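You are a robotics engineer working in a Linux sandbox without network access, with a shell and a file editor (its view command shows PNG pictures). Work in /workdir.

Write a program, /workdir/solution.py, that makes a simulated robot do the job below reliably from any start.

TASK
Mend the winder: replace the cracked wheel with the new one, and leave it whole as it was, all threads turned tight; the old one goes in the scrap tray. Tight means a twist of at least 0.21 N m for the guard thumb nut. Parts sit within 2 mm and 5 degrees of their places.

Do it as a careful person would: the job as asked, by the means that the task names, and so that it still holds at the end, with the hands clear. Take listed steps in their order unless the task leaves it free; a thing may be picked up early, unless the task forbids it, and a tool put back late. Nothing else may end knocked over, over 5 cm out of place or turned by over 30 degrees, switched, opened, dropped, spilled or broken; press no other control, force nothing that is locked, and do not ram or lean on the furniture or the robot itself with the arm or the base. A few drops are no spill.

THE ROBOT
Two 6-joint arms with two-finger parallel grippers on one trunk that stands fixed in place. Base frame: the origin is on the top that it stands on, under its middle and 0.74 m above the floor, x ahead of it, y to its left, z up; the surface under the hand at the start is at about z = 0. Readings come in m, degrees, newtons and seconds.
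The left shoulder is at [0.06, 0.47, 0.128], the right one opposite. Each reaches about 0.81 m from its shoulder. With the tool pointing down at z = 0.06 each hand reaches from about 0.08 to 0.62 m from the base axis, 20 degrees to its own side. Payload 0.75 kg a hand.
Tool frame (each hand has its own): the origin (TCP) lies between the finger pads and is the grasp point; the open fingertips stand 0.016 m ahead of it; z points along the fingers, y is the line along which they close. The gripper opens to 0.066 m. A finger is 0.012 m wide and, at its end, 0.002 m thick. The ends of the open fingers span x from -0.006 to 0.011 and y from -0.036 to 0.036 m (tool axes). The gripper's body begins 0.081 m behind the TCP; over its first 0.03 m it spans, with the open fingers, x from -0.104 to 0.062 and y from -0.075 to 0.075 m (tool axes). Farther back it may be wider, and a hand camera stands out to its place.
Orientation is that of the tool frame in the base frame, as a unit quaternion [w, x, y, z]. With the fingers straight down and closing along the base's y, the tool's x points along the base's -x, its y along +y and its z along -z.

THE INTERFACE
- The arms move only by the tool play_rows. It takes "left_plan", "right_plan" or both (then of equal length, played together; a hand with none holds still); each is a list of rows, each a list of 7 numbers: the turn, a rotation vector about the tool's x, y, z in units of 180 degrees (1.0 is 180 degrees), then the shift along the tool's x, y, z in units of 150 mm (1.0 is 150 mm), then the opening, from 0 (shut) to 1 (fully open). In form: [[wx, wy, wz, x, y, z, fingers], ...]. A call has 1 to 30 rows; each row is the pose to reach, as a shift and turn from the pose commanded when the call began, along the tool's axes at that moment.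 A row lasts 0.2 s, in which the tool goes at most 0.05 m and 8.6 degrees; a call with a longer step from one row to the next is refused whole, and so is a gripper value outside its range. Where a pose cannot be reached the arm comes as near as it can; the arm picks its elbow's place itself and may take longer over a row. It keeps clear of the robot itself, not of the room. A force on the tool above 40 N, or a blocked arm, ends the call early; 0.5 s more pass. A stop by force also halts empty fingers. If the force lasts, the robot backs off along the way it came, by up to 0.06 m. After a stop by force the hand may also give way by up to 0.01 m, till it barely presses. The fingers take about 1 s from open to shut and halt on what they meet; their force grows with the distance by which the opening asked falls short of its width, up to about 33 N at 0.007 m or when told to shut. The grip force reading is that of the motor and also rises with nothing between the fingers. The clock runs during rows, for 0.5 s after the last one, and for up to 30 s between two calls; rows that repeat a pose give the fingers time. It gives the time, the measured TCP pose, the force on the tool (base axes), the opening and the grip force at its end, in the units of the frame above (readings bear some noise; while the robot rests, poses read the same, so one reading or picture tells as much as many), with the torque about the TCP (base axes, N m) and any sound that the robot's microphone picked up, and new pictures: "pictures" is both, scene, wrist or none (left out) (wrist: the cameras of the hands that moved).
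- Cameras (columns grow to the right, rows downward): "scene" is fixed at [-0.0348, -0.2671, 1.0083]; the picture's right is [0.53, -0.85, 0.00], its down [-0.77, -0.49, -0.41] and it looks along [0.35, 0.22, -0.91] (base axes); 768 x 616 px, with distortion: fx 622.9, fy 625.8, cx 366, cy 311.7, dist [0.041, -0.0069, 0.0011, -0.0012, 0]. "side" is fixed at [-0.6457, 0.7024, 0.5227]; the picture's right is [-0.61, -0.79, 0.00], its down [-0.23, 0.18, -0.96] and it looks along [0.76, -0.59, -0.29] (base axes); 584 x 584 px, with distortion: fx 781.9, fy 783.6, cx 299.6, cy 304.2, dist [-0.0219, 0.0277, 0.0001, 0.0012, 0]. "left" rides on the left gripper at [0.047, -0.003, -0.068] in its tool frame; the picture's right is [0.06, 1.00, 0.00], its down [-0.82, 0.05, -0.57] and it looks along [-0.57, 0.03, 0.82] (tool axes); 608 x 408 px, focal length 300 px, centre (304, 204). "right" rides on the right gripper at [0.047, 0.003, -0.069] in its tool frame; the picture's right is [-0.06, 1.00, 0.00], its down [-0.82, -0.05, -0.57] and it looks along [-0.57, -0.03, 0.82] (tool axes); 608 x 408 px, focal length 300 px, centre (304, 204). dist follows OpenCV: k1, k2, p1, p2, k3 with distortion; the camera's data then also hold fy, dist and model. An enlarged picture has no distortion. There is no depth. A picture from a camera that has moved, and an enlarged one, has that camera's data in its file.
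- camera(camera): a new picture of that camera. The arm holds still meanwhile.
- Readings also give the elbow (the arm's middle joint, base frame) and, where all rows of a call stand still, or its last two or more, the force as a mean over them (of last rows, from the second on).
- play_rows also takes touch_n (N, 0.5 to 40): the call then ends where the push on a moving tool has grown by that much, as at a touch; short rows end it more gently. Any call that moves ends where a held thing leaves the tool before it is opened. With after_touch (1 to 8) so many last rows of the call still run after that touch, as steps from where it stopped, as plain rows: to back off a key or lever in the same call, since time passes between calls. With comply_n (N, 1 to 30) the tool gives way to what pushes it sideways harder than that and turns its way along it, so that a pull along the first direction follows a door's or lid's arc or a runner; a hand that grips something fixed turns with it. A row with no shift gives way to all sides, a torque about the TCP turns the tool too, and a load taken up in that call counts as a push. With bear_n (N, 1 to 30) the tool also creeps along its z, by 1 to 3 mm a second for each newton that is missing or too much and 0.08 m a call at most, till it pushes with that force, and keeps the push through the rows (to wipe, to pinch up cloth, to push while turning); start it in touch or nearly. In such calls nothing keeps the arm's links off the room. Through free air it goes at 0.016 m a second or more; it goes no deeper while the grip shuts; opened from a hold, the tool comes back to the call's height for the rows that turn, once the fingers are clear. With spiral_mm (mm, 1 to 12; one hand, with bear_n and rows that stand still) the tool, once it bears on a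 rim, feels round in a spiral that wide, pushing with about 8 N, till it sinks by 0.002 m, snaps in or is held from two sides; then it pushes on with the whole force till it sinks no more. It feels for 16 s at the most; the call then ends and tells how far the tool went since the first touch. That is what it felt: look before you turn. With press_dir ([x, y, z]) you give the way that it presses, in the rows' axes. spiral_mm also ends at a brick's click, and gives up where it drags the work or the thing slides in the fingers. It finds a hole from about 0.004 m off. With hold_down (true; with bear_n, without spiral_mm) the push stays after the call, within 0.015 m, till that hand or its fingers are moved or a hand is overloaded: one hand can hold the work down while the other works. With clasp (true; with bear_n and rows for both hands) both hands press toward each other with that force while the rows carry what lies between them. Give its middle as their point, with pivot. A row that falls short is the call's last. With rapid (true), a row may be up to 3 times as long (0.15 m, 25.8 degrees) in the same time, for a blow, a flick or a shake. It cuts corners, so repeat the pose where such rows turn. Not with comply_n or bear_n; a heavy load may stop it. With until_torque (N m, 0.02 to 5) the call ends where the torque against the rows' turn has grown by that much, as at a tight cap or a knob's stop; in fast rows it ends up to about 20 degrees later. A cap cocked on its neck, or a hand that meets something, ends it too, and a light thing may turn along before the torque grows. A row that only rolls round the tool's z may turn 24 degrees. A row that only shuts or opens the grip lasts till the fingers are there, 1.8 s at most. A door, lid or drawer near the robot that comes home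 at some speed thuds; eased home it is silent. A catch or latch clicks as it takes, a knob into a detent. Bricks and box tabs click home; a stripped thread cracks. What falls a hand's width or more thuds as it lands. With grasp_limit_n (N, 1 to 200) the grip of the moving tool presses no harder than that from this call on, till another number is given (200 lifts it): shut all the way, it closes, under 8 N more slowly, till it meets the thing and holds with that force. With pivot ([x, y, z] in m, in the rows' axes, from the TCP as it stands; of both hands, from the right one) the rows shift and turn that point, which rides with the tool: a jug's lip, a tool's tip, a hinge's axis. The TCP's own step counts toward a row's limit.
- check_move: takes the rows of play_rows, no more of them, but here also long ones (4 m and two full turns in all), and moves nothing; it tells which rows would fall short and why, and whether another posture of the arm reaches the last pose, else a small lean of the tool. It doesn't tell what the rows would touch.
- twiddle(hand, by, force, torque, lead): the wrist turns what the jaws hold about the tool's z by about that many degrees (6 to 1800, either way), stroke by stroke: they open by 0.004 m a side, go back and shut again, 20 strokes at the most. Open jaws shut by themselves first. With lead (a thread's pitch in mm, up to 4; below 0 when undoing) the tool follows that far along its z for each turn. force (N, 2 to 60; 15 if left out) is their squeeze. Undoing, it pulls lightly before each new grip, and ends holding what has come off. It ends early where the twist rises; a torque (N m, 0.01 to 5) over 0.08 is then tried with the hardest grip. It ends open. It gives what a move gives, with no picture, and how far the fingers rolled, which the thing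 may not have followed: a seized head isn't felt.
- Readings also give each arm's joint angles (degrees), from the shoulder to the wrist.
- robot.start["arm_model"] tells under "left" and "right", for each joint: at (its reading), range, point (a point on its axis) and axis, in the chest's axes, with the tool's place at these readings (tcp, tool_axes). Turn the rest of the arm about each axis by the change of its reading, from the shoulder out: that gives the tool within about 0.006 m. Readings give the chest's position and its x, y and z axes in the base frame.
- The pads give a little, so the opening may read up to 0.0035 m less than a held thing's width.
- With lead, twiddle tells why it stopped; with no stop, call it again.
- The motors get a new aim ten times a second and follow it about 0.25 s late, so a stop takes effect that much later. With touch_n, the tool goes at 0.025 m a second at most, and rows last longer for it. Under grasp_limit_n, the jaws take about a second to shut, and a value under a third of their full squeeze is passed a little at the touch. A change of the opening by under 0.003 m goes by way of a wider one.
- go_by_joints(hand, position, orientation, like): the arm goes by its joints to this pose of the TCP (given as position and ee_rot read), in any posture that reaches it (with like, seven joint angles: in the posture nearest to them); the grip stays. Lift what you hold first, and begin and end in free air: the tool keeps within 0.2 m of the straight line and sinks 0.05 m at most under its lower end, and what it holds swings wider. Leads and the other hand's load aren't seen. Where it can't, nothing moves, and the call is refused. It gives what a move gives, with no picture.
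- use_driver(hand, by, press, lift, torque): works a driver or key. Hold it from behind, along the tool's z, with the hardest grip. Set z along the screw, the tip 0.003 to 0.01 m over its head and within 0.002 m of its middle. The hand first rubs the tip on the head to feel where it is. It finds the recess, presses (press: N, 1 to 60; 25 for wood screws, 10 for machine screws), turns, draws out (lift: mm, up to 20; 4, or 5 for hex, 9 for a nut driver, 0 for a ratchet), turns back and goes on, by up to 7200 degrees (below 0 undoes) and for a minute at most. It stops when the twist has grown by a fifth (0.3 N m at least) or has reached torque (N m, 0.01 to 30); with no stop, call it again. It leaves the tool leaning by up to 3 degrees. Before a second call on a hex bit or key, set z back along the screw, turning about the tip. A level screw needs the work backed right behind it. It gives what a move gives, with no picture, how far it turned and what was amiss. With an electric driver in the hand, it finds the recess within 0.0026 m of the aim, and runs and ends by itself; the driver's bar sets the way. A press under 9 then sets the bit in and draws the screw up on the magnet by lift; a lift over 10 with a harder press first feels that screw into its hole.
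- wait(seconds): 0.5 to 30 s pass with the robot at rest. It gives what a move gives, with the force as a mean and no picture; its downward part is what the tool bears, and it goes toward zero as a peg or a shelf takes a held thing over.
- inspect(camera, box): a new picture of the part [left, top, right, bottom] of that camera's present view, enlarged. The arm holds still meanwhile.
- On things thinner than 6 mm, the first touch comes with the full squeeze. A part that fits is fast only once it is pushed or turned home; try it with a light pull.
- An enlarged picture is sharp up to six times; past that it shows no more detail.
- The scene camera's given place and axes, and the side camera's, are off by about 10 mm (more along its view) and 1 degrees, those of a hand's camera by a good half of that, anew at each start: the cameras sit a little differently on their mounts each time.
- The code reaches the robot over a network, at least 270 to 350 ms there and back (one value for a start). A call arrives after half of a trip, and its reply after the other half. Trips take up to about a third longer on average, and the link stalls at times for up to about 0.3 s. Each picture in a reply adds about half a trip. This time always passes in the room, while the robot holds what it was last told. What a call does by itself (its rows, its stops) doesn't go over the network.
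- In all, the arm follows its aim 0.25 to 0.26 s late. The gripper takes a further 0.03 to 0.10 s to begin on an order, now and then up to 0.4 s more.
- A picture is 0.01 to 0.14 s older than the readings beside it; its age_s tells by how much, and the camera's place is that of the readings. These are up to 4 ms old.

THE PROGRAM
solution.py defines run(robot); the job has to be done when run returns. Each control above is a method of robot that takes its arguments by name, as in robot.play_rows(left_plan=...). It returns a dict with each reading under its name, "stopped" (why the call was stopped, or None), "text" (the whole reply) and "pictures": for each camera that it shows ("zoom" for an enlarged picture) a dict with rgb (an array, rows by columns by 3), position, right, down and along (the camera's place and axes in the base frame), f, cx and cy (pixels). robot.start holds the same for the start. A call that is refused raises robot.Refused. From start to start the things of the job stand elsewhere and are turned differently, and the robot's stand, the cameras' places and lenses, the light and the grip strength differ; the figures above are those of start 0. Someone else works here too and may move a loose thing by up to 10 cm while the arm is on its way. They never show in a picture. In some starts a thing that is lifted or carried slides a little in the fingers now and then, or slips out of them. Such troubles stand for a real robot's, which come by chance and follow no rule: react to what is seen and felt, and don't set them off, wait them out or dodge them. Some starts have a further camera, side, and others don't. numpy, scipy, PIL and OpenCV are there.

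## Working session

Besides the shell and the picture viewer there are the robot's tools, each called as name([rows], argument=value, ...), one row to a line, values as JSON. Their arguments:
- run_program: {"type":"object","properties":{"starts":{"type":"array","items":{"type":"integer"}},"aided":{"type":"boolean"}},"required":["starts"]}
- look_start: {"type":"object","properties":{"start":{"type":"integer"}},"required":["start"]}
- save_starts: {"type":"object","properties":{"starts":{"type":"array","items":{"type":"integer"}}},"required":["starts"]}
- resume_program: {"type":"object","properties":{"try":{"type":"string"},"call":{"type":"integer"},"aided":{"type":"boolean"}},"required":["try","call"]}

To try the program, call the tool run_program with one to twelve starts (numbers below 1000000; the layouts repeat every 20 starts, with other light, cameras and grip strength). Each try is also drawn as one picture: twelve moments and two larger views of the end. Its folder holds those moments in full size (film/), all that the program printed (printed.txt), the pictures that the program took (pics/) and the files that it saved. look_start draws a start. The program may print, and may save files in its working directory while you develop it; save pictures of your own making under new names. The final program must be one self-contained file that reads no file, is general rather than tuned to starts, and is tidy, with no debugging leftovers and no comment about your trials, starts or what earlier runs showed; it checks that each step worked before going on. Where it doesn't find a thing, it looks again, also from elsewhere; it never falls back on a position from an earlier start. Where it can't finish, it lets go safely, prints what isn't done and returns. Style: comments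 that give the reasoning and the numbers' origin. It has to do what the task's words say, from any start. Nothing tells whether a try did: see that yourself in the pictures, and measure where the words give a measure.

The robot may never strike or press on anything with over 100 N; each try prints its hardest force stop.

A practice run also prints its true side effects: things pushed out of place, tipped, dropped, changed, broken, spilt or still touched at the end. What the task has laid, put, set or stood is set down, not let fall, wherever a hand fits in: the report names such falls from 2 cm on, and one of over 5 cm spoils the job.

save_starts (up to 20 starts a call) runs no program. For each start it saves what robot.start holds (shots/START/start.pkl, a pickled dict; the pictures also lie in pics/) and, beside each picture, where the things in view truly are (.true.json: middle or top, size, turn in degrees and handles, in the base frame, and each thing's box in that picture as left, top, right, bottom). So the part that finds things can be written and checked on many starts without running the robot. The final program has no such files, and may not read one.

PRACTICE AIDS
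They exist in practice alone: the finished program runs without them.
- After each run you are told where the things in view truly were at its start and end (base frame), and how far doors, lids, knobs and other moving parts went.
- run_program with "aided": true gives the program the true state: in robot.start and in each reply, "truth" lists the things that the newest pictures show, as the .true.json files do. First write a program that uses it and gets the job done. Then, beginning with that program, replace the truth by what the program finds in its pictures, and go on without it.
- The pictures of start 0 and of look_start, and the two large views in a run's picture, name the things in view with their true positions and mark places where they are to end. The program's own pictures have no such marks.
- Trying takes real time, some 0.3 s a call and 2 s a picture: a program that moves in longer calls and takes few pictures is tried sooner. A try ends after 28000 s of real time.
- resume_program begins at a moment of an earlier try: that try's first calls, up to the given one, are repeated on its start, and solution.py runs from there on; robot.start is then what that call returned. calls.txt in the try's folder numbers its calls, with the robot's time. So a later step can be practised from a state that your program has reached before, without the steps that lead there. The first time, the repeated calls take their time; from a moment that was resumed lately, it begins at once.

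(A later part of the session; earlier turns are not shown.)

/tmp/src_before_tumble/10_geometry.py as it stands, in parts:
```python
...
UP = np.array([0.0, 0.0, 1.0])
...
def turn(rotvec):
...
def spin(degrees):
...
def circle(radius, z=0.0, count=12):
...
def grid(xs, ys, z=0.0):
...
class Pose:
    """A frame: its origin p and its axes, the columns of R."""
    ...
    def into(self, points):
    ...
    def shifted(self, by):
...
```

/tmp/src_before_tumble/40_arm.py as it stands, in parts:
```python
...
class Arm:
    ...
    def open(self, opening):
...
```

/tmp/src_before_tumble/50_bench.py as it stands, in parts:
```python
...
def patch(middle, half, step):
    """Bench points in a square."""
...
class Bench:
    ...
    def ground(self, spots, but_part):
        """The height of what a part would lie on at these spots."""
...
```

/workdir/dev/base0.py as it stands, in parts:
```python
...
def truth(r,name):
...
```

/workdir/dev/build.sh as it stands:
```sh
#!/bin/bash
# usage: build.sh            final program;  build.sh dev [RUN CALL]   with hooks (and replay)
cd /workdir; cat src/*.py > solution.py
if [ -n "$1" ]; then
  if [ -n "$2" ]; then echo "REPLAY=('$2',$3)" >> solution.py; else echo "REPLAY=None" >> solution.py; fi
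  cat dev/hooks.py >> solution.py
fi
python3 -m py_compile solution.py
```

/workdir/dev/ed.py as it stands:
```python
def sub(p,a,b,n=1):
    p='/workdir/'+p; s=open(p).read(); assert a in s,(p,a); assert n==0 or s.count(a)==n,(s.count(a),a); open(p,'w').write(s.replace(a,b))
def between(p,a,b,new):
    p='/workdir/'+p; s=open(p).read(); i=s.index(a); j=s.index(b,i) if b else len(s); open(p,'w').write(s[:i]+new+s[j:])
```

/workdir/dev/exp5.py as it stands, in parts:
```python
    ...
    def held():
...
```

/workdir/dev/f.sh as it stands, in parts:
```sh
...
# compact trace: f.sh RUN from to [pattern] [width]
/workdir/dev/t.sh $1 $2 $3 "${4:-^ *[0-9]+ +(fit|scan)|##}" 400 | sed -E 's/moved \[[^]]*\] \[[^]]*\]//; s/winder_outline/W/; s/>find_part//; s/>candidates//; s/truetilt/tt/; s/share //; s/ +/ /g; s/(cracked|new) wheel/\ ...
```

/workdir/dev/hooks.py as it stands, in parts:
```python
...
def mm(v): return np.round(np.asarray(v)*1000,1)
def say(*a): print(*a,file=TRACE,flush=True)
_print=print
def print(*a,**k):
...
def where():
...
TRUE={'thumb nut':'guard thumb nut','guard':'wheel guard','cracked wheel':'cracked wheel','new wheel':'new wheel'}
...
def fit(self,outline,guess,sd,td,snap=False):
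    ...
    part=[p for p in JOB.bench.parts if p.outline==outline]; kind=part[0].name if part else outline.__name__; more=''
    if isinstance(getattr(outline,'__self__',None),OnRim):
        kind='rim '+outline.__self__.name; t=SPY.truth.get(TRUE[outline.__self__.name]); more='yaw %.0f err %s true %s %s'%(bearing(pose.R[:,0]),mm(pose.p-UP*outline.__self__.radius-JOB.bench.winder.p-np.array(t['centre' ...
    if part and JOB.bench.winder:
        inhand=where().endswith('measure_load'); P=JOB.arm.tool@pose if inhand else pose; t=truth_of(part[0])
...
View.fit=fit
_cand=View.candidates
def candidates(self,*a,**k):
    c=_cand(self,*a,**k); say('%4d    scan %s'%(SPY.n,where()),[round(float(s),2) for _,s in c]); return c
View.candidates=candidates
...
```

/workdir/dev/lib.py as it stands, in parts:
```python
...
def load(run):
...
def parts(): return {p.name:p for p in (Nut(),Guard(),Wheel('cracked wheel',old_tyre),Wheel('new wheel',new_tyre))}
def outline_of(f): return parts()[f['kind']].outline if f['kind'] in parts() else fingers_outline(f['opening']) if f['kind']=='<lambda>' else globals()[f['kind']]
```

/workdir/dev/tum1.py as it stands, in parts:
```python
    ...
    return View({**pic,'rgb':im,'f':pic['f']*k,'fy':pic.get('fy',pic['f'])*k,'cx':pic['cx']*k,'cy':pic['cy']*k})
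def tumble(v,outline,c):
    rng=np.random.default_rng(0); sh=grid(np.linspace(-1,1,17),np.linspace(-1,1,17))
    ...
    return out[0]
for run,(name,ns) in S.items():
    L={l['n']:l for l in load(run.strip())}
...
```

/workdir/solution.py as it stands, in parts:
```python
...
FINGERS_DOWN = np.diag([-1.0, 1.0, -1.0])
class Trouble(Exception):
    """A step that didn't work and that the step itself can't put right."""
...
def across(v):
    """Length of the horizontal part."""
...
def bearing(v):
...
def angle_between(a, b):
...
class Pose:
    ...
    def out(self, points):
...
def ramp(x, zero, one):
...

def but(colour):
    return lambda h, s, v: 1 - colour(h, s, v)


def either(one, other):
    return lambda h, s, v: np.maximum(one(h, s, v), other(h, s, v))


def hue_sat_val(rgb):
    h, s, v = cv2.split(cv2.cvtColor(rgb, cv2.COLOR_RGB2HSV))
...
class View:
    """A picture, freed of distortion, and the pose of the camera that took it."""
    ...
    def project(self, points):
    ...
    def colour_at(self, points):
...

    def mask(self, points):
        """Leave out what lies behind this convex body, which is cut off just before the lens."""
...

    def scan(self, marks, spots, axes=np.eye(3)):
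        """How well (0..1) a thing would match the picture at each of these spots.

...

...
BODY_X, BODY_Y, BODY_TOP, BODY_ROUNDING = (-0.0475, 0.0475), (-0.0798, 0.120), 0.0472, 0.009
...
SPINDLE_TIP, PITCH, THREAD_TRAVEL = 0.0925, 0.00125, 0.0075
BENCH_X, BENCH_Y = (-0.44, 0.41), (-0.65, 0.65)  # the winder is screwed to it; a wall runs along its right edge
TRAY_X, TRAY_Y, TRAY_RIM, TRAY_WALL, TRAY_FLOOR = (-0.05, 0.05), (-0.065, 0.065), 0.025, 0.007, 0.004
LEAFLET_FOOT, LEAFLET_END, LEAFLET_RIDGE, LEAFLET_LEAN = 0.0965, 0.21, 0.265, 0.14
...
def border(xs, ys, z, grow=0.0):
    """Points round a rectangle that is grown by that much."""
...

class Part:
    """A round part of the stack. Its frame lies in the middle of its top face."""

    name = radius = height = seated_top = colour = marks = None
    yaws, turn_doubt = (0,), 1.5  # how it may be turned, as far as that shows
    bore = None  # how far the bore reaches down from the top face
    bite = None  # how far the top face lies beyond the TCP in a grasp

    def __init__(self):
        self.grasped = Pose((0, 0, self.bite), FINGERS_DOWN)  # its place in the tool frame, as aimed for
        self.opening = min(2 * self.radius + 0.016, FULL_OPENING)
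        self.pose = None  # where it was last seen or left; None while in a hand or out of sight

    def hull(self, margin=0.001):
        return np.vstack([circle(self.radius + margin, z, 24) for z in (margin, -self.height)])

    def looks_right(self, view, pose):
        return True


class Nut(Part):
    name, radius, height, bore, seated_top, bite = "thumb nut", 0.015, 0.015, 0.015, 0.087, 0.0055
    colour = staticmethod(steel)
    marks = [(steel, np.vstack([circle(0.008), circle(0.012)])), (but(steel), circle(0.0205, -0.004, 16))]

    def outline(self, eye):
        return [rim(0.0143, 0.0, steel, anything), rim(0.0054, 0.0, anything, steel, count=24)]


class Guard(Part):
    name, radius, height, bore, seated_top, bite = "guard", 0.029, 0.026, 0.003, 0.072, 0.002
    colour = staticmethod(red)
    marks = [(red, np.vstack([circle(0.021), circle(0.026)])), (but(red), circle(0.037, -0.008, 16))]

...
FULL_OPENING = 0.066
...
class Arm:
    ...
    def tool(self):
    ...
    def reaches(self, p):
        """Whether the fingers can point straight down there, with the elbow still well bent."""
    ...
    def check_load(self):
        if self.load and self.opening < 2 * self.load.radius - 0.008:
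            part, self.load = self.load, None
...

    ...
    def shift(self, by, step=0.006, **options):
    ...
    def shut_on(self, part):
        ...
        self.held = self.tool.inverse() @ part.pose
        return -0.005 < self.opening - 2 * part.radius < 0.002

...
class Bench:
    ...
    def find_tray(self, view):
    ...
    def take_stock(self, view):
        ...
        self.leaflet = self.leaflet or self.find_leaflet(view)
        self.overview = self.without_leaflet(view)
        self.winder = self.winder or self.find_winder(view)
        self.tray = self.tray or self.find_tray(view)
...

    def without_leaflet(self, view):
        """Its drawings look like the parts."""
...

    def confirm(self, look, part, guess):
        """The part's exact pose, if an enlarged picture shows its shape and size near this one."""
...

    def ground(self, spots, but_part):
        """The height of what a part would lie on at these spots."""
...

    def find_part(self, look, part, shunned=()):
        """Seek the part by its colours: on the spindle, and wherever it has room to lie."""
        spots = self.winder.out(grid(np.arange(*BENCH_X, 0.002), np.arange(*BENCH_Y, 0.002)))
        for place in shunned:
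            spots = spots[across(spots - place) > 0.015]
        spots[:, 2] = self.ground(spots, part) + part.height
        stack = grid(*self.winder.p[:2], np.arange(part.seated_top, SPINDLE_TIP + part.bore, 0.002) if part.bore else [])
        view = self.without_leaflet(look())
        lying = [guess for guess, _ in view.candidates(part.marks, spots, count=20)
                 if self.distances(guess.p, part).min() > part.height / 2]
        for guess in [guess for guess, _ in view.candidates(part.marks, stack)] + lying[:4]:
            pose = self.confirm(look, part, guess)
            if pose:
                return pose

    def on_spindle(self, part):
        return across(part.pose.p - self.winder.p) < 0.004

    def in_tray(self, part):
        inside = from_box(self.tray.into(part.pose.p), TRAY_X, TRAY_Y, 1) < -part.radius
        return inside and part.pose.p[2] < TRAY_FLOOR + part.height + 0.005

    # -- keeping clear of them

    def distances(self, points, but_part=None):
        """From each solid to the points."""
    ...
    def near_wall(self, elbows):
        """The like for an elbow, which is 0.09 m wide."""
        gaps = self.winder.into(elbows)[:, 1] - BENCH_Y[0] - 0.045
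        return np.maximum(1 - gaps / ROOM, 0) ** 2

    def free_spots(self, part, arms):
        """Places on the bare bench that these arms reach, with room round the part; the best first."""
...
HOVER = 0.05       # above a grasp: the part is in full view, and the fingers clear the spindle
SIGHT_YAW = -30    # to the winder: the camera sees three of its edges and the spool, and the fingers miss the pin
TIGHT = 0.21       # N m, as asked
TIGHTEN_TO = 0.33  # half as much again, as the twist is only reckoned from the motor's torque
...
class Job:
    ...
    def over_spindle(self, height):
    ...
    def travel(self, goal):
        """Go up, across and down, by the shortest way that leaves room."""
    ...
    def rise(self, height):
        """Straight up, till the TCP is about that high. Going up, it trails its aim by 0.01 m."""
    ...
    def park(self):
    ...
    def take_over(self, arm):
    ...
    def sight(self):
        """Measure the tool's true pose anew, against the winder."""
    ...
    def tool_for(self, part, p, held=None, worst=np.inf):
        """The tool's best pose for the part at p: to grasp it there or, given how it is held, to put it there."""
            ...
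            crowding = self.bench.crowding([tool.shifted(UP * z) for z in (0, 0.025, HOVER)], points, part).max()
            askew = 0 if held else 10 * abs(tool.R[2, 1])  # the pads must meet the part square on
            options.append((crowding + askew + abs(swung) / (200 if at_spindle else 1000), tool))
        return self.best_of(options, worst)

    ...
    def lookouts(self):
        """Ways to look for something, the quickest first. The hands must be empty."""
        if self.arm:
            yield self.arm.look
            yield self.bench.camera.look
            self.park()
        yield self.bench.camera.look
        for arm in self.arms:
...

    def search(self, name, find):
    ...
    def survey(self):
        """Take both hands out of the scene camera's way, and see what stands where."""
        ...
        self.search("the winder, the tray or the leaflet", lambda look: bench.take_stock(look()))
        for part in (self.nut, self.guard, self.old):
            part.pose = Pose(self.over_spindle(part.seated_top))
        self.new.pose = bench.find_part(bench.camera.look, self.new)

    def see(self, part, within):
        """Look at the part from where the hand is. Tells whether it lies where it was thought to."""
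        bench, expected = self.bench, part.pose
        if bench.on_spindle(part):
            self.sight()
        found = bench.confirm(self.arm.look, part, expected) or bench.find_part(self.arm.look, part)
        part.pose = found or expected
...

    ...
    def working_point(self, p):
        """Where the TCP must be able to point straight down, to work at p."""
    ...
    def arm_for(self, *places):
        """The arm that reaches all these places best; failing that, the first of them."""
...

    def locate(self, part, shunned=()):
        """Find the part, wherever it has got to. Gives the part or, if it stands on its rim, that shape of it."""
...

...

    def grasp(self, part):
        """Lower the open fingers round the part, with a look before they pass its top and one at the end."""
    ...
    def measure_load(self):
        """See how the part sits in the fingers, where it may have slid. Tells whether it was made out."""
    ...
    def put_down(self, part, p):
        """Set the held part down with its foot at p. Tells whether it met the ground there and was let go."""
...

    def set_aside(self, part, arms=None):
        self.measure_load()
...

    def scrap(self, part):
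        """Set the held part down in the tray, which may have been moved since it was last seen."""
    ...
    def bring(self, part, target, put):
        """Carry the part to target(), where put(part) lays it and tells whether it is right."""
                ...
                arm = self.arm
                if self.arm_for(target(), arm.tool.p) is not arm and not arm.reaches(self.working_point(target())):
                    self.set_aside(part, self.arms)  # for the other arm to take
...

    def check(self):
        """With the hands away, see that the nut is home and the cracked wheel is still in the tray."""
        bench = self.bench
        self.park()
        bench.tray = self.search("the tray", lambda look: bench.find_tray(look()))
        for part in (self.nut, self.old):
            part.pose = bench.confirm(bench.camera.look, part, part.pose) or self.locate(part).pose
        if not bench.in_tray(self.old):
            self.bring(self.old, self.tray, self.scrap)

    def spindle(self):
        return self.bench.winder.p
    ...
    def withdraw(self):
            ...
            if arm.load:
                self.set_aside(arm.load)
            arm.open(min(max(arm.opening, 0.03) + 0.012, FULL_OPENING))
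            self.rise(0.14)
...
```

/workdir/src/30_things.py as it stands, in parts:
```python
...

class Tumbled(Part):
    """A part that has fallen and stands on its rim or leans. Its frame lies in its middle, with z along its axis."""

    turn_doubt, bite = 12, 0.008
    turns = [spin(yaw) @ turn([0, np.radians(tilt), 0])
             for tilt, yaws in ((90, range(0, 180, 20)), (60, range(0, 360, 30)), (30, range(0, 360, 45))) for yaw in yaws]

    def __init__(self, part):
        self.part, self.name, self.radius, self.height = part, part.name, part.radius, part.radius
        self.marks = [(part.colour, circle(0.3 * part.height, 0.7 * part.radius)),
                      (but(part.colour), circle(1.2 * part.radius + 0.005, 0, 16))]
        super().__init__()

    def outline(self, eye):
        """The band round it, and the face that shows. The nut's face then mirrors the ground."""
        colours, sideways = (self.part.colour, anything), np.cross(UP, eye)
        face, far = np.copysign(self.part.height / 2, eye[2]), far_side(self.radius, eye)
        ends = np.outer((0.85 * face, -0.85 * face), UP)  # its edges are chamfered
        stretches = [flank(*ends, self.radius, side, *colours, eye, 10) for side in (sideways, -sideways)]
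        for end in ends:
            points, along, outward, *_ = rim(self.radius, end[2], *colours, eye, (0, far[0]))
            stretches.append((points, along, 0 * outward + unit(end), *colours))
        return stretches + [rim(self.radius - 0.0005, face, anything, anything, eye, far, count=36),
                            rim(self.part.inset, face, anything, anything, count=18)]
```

```bash
cd /workdir && cat > /tmp/e3.py <<'E'
import sys; sys.path.insert(0,'/workdir/dev')
from ed import *
between('src/30_things.py','class Tumbled(Part):',None,'''class Tumbled(Part):
    """A part that has fallen and stands on its rim or leans. Its frame lies in its middle, with z along its axis."""

    bite = 0.008

    def __init__(self, part):
        self.part, self.name, self.radius, self.height = part, part.name, part.radius, part.radius
        self.marks = [(part.colour, circle(0.3 * part.height, 0.7 * part.radius)),
                      (but(part.colour), circle(1.2 * part.radius + 0.005, 0, 16))]
        super().__init__()

    def outline(self, eye):
        """The band round it, and the face that shows."""
        either, sideways = (anything, anything), np.cross(UP, eye)
        face, far = np.copysign(self.part.height / 2, eye[2]), far_side(self.radius, eye)
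        ends = np.outer((0.85 * face, -0.85 * face), UP)  # its edges are chamfered
        return ([flank(*ends, self.radius, side, *either, eye, 15) for side in (sideways, -sideways)]
                + [rim(self.radius, z, *either, eye, (0, far[0]), count=48) for z in ends[:, 2]]
                + [rim(self.radius - 0.0005, face, *either, eye, far, count=24),
                   rim(self.part.inset, face, *either, count=16)])

    def make_out(self, look, guess):
        """Try it every way round. Only the band is sure to have its colour: the nut's faces mirror the ground."""
        view, shifts, found = look(guess.p, 0.12), patch((0, 0), 0.01, 0.001), []
        for yaw, tilt, _ in grid(range(0, 180, 9), range(20, 161, 10)):
            pose = Pose(guess.p, spin(yaw) @ turn([0, np.radians(tilt), 0]))
            band = rim(self.radius, 0, anything, anything, pose.into(view.pose.p), (0, 50), count=24)[0]
            score = (view.agreement(self.outline, pose, shifts)
                     * view.scan([(self.part.colour, band)], pose.p + shifts, pose.R))
            found.append((score.max(), pose.shifted(shifts[score.argmax()])))
        return max(found, key=lambda scored: scored[0])
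''')
E
python3 /tmp/e3.py; python3 - <<'E'
s=open('/workdir/dev/tum1.py').read(); i=s.index('def tumble'); j=s.index('for run,')
s=s[:i]+"def tumble(v,outline,c): return outline.__self__.make_out(lambda *a:v,Pose(c))\n"+s[j:]
open('/workdir/dev/tum1.py','w').write(s)
E
(python3 dev/tum1.py 1.6 > /tmp/a.txt &  python3 dev/tum1.py 2.5 | cut -d'|' -f2 > /tmp/b.txt; wait); paste /tmp/a.txt /tmp/b.txt
```

```text
rt101 247 wheel true 90 33.0 | 0.67 t 90 y  36 [ 0. -0.] beside [0.45 0.19] 1.2s	 0.62 t 90 y  36 [ 0. -0.] beside [0.4  0.17] 1.1s
rt101 256 wheel true 90 33.0 | 0.64 t 90 y  27 [0. 2.] beside [0.37 0.39] 1.1s	 0.59 t 90 y  27 [ 3. -4.] beside [0.34 0.39] 1.1s
rt101 261 wheel true 90 33.0 | 0.57 t150 y 171 [0. 1.] beside [0.43 0.33] 1.1s	 0.52 t 90 y  27 [0. 1.] beside [0.41 0.29] 1.1s
rt101 268 wheel true 90 33.0 | 0.64 t 90 y  27 [-1.  1.] beside [0.33 0.45] 1.1s	 0.63 t 90 y  27 [-1.  1.] beside [0.31 0.48] 1.1s
rt103 106 b nut true 90 143.0 | 0.64 t100 y 144 [ 2. -0.] beside [0.07 0.07] 1.2s	 0.61 t100 y 144 [ 2. -1.] beside [0.08 0.06] 1.1s
rt103 115 b nut true 90 143.0 | 0.65 t 90 y 144 [ 0. -1.] beside [0.38 0.13] 1.2s	 0.58 t 90 y 144 [ 0. -1.] beside [0.33 0.12] 1.1s
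rt103 120 b nut true 90 143.0 | 0.56 t 90 y 144 [ 0. -2.] beside [0.43 0.19] 1.2s	 0.54 t 90 y 144 [-1. -2.] beside [0.43 0.15] 1.1s
rt103 127 b nut true 90 143.0 | 0.68 t100 y 144 [ 1. -2.] beside [0.03 0.02] 1.1s	 0.62 t100 y 144 [ 1. -2.] beside [0.03 0.03] 1.1s
rt110 109 b nut true 90 127.0 | 0.48 t100 y 126 [ 2. -1.] beside [0.25 0.33] 1.2s	 0.46 t100 y 126 [ 2. -1.] beside [0.23 0.34] 1.1s
rt110 118 b nut true 90 127.0 | 0.60 t100 y 126 [ 3. -1.] beside [0.09 0.37] 1.1s	 0.56 t100 y 135 [ 1. -4.] beside [0.1  0.33] 1.1s
rt110 123 b nut true 90 127.0 | 0.55 t 20 y 108 [-3.  2.] beside [0.39 0.32] 1.1s	 0.51 t 90 y 126 [ 0. -1.] beside [0.34 0.28] 1.1s
rt110 130 b nut true 90 127.0 | 0.51 t 90 y 117 [ 0. -0.] beside [0.45 0.38] 1.1s	 0.44 t 90 y 126 [1. 1.] beside [0.4  0.36] 1.1s
rt111 296 wheel true 90 110.0 | 0.46 t 90 y 108 [-0. -0.] beside [0.09 0.33] 1.1s	 0.46 t 90 y 108 [-0. -0.] beside [0.08 0.31] 1.1s
rt111 307 wheel true 90 110.0 | 0.51 t100 y 108 [-0. -0.] beside [0.65 0.18] 1.1s	 0.41 t100 y 108 [-1. -0.] beside [0.6  0.18] 1.1s
rt111 315 wheel true 90 110.0 | 0.43 t110 y 117 [ 3. -4.] beside [0.38 0.15] 1.1s	 0.35 t100 y 108 [ 4. -1.] beside [0.35 0.13] 1.1s
rt111 325 wheel true 90 110.0 | 0.55 t 80 y 108 [-0.  3.] beside [0.01 0.35] 1.1s	 0.47 t 80 y 108 [-0.  3.] beside [0.01 0.31] 1.1s
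rt110  318 wheel true 148 161.0 | 0.67 t 20 y 162 [2. 3.] beside [0.36 0.35] 1.1s	 0.59 t 20 y 153 [ 2. -0.] beside [0.34 0.32] 1.1s
rt109 277 guard true 42 9.0 | 0.72 t 40 y  99 [0. 4.] beside [0.15 0.03] 1.1s	 0.67 t 40 y  99 [0. 4.] beside [0.14 0.04] 1.2s
rt109 285 guard true 42 9.0 | 0.69 t 30 y  81 [-3.  6.] beside [0.13 0.15] 1.1s	 0.59 t 30 y  81 [-3.  6.] beside [0.11 0.12] 1.1s
rt109 290 guard true 42 9.0 | 0.68 t160 y   0 [-2. -0.] beside [0.1  0.25] 1.1s	 0.60 t160 y   0 [ 0. -1.] beside [0.1 0.2] 1.1s
```

```bash
cd /workdir && python3 - <<'E'
import json,glob,numpy as np
R=[]
for f in sorted(glob.glob('shots/*/pics/*scene.true.json')):
    T=json.load(open(f)); T=T if isinstance(T,list) else T.get('things',T)
    d={t['name']:np.array(t.get('centre',t.get('top',[0,0,0]))) for t in T}
    if 'new wheel' in d and 'wheel guard' in d: R.append(np.r_[(d['new wheel']-d['wheel guard'])[:2],d['new wheel'][:2],min(np.hypot(*(d['new wheel'][:2]-[0.06,s*0.47])) for s in(-1,1))])
R=np.array(R); print(len(R),R.min(0).round(3),R.max(0).round(3)); print(set(d))
E
```

```text
60 [-0.137 -0.071  0.072 -0.029  0.157] [0.122 0.32  0.414 0.35  0.556]
{'calculator', 'flask cup', 'new wheel', 'scrap tray', 'guard thumb nut', 'vacuum flask', 'wheel guard', 'leaflet'}
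```

```bash
cd /workdir && cat > /tmp/e4.py <<'E'
import sys; sys.path.insert(0,'/workdir/dev')
from ed import *
V,T,A,B,J=['src/%s.py'%n for n in ('20_vision','30_things','40_arm','50_bench','60_job')]
# vision
sub(V,'''def either(one, other):
    return lambda h, s, v: np.maximum(one(h, s, v), other(h, s, v))


''','')
sub(V,'''def but(colour):''','''def changed(h, s, v):
    """Nothing is, till View.compare has shown otherwise."""
    return np.zeros_like(v)


def but(colour):''')
sub(V,'''    def scan(self, marks''','''    def compare(self, earlier):
        """Note where this picture differs from an earlier one. Grain gives 0.02, shadows 0.2, a part 0.4 or more."""
        difference = gaussian_filter(np.log((self.rgb + 20) / (earlier.rgb + 20)), (1, 1, 0))
        self.layers[changed] = ramp(np.linalg.norm(difference, axis=2), 0.05, 0.3)

    def scan(self, marks''')
between(V,'    def mask(self','    def compare','''    def fill(self, image, points, value):
        """Paint over where this convex body shows. It is cut off just before the lens."""
        ahead = self.pose.into(points)[:, 2] - 0.01
        front, back = ahead > 0, ahead <= 0
        share = ahead[front, None, None] / (ahead[front, None, None] - ahead[back, None])
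        cuts = points[front, None] + share * (points[back] - points[front, None])
        if front.any():
            uv = self.project(np.vstack([points[front], cuts.reshape(-1, 3)]))
            cv2.fillPoly(image, [cv2.convexHull(uv.astype(np.int32))], value)

    def mask(self, points):
        """Leave out what lies behind this convex body."""
        self.fill(self.masked, points, 1)

''')
# things
sub(T,'''BENCH_X, BENCH_Y = (-0.44, 0.41), (-0.65, 0.65)  # the winder is screwed to it; a wall runs along its right edge
''','''WALL_Y = -0.65  # the winder is screwed to the bench, and the bench stands in a corner
SEARCHED_X, SEARCHED_Y = (-0.44, 0.28), (-0.52, 0.65)  # the bench, less the hand's width along the walls
''')
between(T,'class Part:','class Nut','''class Part:
    """A round part of the stack. Its frame lies in the middle of its top face."""

    name = radius = height = seated_top = colour = marks = None
    inset = None  # the radius of the circle that shows on its face
    bore = None   # how far the bore reaches down from the top face
    bite = None   # how far the frame lies beyond the TCP in a grasp

    def __init__(self):
        self.grasped = Pose((0, 0, self.bite), FINGERS_DOWN)  # its place in the tool frame, as aimed for
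        self.widths = (2 * self.radius, 2 * self.radius)  # between the fingers, at least and at most
        self.opening = min(2 * self.radius + 0.016, FULL_OPENING)
        self.pose = None  # where it was last seen or left; None while in a hand or out of sight

    def hull(self, margin=0.001):
        return np.vstack([circle(self.radius + margin, z, 24) for z in (margin, -self.height)])

    def askew(self, closing):
        """0 if pads that close along this line meet it square on, 1 if they would clearly twist it."""
        return 10 * abs(closing[2])

    def make_out(self, look, guess):
        """Its exact pose, if an enlarged picture shows its shape and size near this one."""
        view = look(guess.p, 2.2 * self.radius)
        pose, share = view.fit(self.outline, Pose(guess.p), 0.003, 1.5, snap=True)
        if share > 0.55 and abs(pose.p[2] - guess.p[2]) < 0.008 and self.looks_right(view, pose):
            return pose

    def looks_right(self, view, pose):
        return True


''')
between(T,'class Tumbled(Part):','    def outline(self, eye):\n        """The band','''class Tumbled(Part):
    """A part that has fallen and stands on its rim or leans. Its frame lies in its middle, with z along its axis."""

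    bite = 0.008  # the fingertips then clear the ground

    def __init__(self, part):
        self.part, self.name, self.radius, self.height = part, part.name, part.radius, part.radius
        self.marks = [(part.colour, circle(0.3 * part.height, 0.7 * part.radius)),
                      (but(part.colour), circle(1.2 * part.radius + 0.005, 0, 16))]
        super().__init__()
        self.widths = (part.height, np.hypot(part.height, 2 * part.radius))

    def hull(self, margin=0.001):
        return self.part.hull(margin) + UP * self.part.height / 2

    def askew(self, closing):
        """Across the band is best; on the two faces will do."""
        along = (closing @ self.pose.R[:, 2]) ** 2
        return super().askew(closing) + 0.5 * along + 10 * along * (1 - along)

''')
sub(T,'look(guess.p, 0.12)','look(guess.p, 0.1)')
sub(T,'''        return max(found, key=lambda scored: scored[0])
''','''        score, pose = max(found, key=lambda scored: scored[0])
        if score > 0.4:  # the part scores 0.43 to 0.75, wood grain and glare seldom over 0.4
            return pose
''')
# arm
sub(A,'self.opening < 2 * self.load.radius - 0.008','self.opening < self.load.widths[0] - 0.008')
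sub(A,'return -0.005 < self.opening - 2 * part.radius < 0.002','return part.widths[0] - 0.005 < self.opening < part.widths[1] + 0.002')
# bench
sub(B,'BENCH_Y[0] - 0.045','WALL_Y - 0.045')
between(B,'    def confirm(self','    def ground(','''    def remember(self, stack):
        """Keep the view of the bench, with the stack painted out, to tell later what has come to lie where."""
        view = self.overview = self.without_leaflet(self.camera.look())
        body = view.colour_at(self.winder.out(border(BODY_X, BODY_Y, BODY_TOP, -0.012)))
        view.fill(view.rgb, np.vstack([part.pose.out(part.hull(0.003)) for part in stack]), body.tolist())

    def confirm(self, look, part, guess):
        return part.make_out(lambda *ball: self.without_leaflet(look(*ball)), guess)

''')
sub(B,'''        self.overview = self.without_leaflet(view)
        self.winder''','''        self.without_leaflet(view)
        self.winder''')
between(B,'    def find_part(','    def on_spindle','''    def find_part(self, look, part, shunned=()):
        """Seek the part on the spindle, and wherever it has room to lie.

        It shows by its colours or, to the scene camera, as something that wasn't there before.
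        Only the latter tells the steel nut from the pale winder.
        """
        spots = self.winder.out(grid(np.arange(*SEARCHED_X, 0.002), np.arange(*SEARCHED_Y, 0.002)))
        for place in shunned:
            spots = spots[across(spots - place) > 0.015]
        spots[:, 2] = self.ground(spots, part) + part.height
        heights = np.arange(part.seated_top, SPINDLE_TIP + part.bore, 0.002) if part.bore else []
        view = self.without_leaflet(look())
        if look == self.camera.look:
            view.compare(self.overview)
        guesses = [guess for guess, _ in view.candidates(part.marks, grid(*self.winder.p[:2], heights))]
        for marks in ([(changed, np.vstack([circle(k * part.radius) for k in (0.5, 0.9)])), part.marks[0]], part.marks):
            guesses += [guess for guess, _ in view.candidates(marks, spots, count=20)
                        if self.distances(guess.p, part).min() > part.height / 2][:4]
        for guess in guesses:
            pose = self.confirm(look, part, guess)
            if pose:
                return pose

''')
# job
sub(J,'''            askew = 0 if held else 10 * abs(tool.R[2, 1])  # the pads must meet the part square on
''','''            askew = 0 if held else part.askew(tool.R[:, 1])
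''')
sub(J,'''        """Ways to look for something, the quickest first. The hands must be empty."""
        if self.arm:
            yield self.arm.look
            yield self.bench.camera.look
            self.park()
''','''        """Ways to look for something: with the hands out of the way, and then with each hand's camera."""
        self.park()
''')
sub(J,'''        for part in (self.nut, self.guard, self.old):
            part.pose = Pose(self.over_spindle(part.seated_top))
''','''        stack = (self.old, self.guard, self.nut)
        for part in stack:
            part.pose = Pose(self.over_spindle(part.seated_top))
        self.park()
        bench.remember(stack)
''')
sub(J,'''        if bench.on_spindle(part):
            self.sight()
        found''','''        if expected.p[2] > BODY_TOP:
            self.sight()
        found''')
between(J,'    def locate(self','    def grasp(self','''    def locate(self, shapes):
        """Find a part, wherever it has got to. shapes: how it may lie, each with the places tried in vain."""
        def find(look):
            for shape, shunned in shapes.items():
                shape.pose = self.bench.find_part(look, shape, shunned)
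                if shape.pose:
                    return shape
        return self.search(f"the {next(iter(shapes)).name}", find)

    def pick(self, part, target):
        """Lift the part, flat or tumbled, with the arm that suits the target."""
        bench, shapes = self.bench, {part: [], Tumbled(part): []}
        for _ in range(8):
            shape = next((shape for shape in shapes if shape.pose), None) or self.locate(shapes)
            self.take_over(self.arm_for(shape.pose.p, target))
            arm, expected = self.arm, shape.pose
            arm.open(FULL_OPENING)
            self.travel(self.tool_for(shape, expected.p).shifted(UP * HOVER))
            if not self.see(shape, 0.012):
                if shape.pose is expected:
                    shapes[shape].append(expected.p)
                    shape.pose = None
            elif self.unscrew() if shape is self.nut and bench.on_spindle(shape) else self.grasp(shape):
                clear = SPINDLE_TIP + 0.012 if bench.on_spindle(shape) else shape.pose.p[2] + 0.015
                arm.load, shape.pose = shape, None
                self.rise(clear + shape.height + arm.held.p[2])
                return
            else:
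                arm.open(FULL_OPENING)
                self.rise(shape.pose.p[2] + HOVER)
        raise Trouble(f"the {part.name} can't be grasped")

''')
between(J,'    def set_aside(self','    def scrap(self','''    def put_down_nearby(self, part, arms):
        for spot in islice(self.bench.free_spots(part, arms), 12):
            with suppress(OutOfReach):
                if self.put_down(part, spot):
                    return
        raise Trouble(f"the {part.name} can't be set down")

    def set_aside(self, part, arms=None):
        self.measure_load()
        self.put_down_nearby(part, arms or [self.arm])
        return self.see(part, 0.15) and not self.bench.on_spindle(part)

    def lay_flat(self, shape):
        """Set a tumbled part down as nearly flat as the hand can lean: let go, it tips onto its face."""
        arm = self.arm
        axis = arm.held.R[:, 2]
        lean = np.clip(np.arctan(axis[0] / axis[2]), -np.radians(LEAN), np.radians(LEAN))
        arm.held = Pose(arm.held.p, turn([0, lean, 0]) @ FINGERS_DOWN)
        axis = axis @ arm.held.R  # as it will stand then, on its edge or on the fingertips
        shape.height = max(shape.radius * across(axis) + shape.part.height / 2 * abs(axis[2]), 0.012)
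        self.put_down_nearby(shape, [arm])

''')
sub(J,'''                if self.arm_for(target(), arm.tool.p) is not arm''','''                if arm.load is not part:
                    self.lay_flat(arm.load)
                elif self.arm_for(target(), arm.tool.p) is not arm''')
between(J,'    def check(self','    def spindle(','''    def check(self):
        """With the hands away, see that the cracked wheel is still in the tray."""
        bench, old = self.bench, self.old
        bench.tray = self.search("the tray", lambda look: bench.find_tray(look()))
        old.pose = bench.confirm(bench.camera.look, old, old.pose)
        if not (old.pose or self.locate({old: [], Tumbled(old): []}) is old) or not bench.in_tray(old):
            self.bring(old, self.tray, self.scrap)

''')
sub(J,'''                self.set_aside(arm.load)
''','''                self.put_down_nearby(arm.load, [arm])
''')
sub(J,'''TIGHT = 0.21 ''','''LEAN = 38          # beyond this the gripper's body would meet the bench; the nut tips over from 27 on
TIGHT = 0.21 ''')
# hooks
H='dev/hooks.py'
between(H,"    if isinstance(getattr(outline,'__self__',None),OnRim):","    if part and JOB.bench.winder:","")
sub(H,"_cand=View.candidates","""_mo=Tumbled.make_out
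def make_out(self,look,guess):
    V=[]; S=[]
    def lk(*a): V.append(look(*a)); return V[-1]
    pose=_mo(self,lk,guess); t=SPY.truth.get(TRUE[self.name]); v=V[0]; P=pose or guess
    true=t and np.array(t['centre'])-SPY.spindle+JOB.bench.winder.p
    say('%4d    fit %s tumbled %s'%(SPY.n,where(),self.name),'%.2f'%v.agreement(self.outline,pose)[0] if pose else 'none','at',mm(P.p-JOB.bench.winder.p).round(),'t%.0f y%.0f'%(angle_between(P.R[:,2],UP),bearing(P.R[:,2])%180),*(('ERR',mm(P.p-true).round(),'true',t['tilt'],(t['yaw']+90)%180) if t else ()))
    FITS.append(dict(n=SPY.n,kind='tumbled '+self.name,where=where(),cam=(v.pose.p,v.pose.R),guess=(guess.p,guess.R),got=(P.p,P.R),share=float(bool(pose)),mask=cv2.imencode('.png',v.masked)[1],truth=t and (true,t['tilt'],t['yaw']),W=(JOB.bench.winder.p,JOB.bench.winder.R)))
    return pose
Tumbled.make_out=make_out
_cand=View.candidates""")
sub(H,"[round(float(s),2) for _,s in c]","[round(float(s),2) for _,s in c][:6]")
sub('dev/lib.py',"def outline_of(f): return ","def outline_of(f): return Tumbled(parts()[f['kind'][8:]]).outline if f['kind'].startswith('tumbled') else ")
E
python3 /tmp/e4.py; cat > dev/drop2.py <<'E'

# practice only: drop the nut on purpose again and again, to try the recovery
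RNG=np.random.default_rng(int(time.time()*1e6)%2**31); ROUNDS=5
def tell(tag,part):
    JOB.bench.camera.look(); t=SPY.truth.get(TRUE[part.name]); c=mm(np.array(t['centre'])-SPY.spindle).round().astype(int)
    say('##',tag,c,t['tilt']); return '%s %s t%d%s'%(tag,c,t['tilt'],'' if t['n']>=SPY.n else ' stale')
def drops(self):
    part=self.nut; self.survey(); self.pick(part,self.spindle())
    for k in range(ROUNDS):
        arm=self.arm; a=RNG.uniform(0,360); r=RNG.choice([RNG.uniform(0,0.02),RNG.uniform(0.02,0.05)]); n0=SPY.n
        p=self.over_spindle(RNG.uniform(0.125,0.14))+spin(a)@[r,0,0]
        if not arm.reaches(self.working_point(self.spindle())): p[1]+=0.08*np.sign(arm.shoulder[1])
        self.travel(Pose(p,self.tool_for(part,self.over_spindle(0.11),arm.held).R)); arm.load=None
        arm.grip=(2*part.radius+0.004)/FULL_OPENING; arm.shift(spin(a)@[0.006,0,0],step=0.004); arm.open(FULL_OPENING); SPY.wait(seconds=2)
        line=tell('fell',part)
        if SPY.truth[TRUE[part.name]]['centre'][2]<-0.05: _print(line); return
        try: self.bring(part,self.spindle,lambda part: True)
        except Trouble as e: _print(line,'FAILED',e,n0); raise
        self.measure_load(); t=SPY.truth.get(TRUE[part.name]); _print(line,'ok t%d'%t['tilt'],n0,SPY.n-n0,'calls','LAID'*LAID[0]); LAID[0]=0
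    self.bring(part,self.spindle,self.screw_on)
LAID=[0]
def lay_flat(self,shape,_l=Job.lay_flat):
    LAID[0]+=1; _l(self,shape); tell('laid',shape)
Job.lay_flat=lay_flat
Job.steps=lambda self:[('drops',lambda: drops(self))]
E
dev/build.sh dev && cat dev/drop2.py >> solution.py && python3 -m py_compile solution.py && python3 -m pyflakes solution.py 2>&1 | head; sed -n 1,40p dev/scene0.py | head -30
```

```text
python3.13: No module named pyflakes
from starts import *
import time,sys,re
class R: pass
def cases():
    yield from parked()
    for s in [33]+list(range(40,59))+list(range(60,80)):
        if 'all' in sys.argv: st,tr=start(s); yield s,st['pictures']['scene'],tr
for s,pic,tr in cases():
    r=R(); r.start={'pictures':{'scene':pic}}; r.camera=lambda camera: r.start
    b=Bench(r,[]); b.camera.balance(b.camera.look(),patch((.25,0),.25,.01)); t=time.time()
    ok=b.take_stock(b.camera.look()); out='%2d'%s
    if b.winder:
        e=b.winder.p-at_height(tr['wheel guard']['centre'],0); out+=' W %s %.1f'%(mm(e)[:2].round(),bearing(b.winder.R[:,0]))
        out+=' L %s %.1f'%(mm(b.leaflet.p-e-tr['leaflet']['centre'])[:2].round(),bearing(b.leaflet.R[:,0])-90-tr['leaflet']['yaw']) if b.leaflet else ' NO LEAF'
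        out+=' T %s %.0f'%(mm(b.tray.p-b.winder.p-[-.02,-.24,0])[:2].round(),bearing(b.tray.R[:,0])) if b.tray else ' NO TRAY'
        c=b.overview.candidates(Wheel('n',new_tyre).marks,ahead(.002)+UP*.013)
        if 'new wheel' in tr: out+=' wh %s %s'%(np.round([k[1] for k in c],2),[int(across(k[0].p-e-tr['new wheel']['centre'])*1000) for k in c])
    else: out+=' NO WINDER'
    print(re.sub(r'\s+',' ',out),np.round(b.camera.gains,2),round(time.time()-t,1))
```

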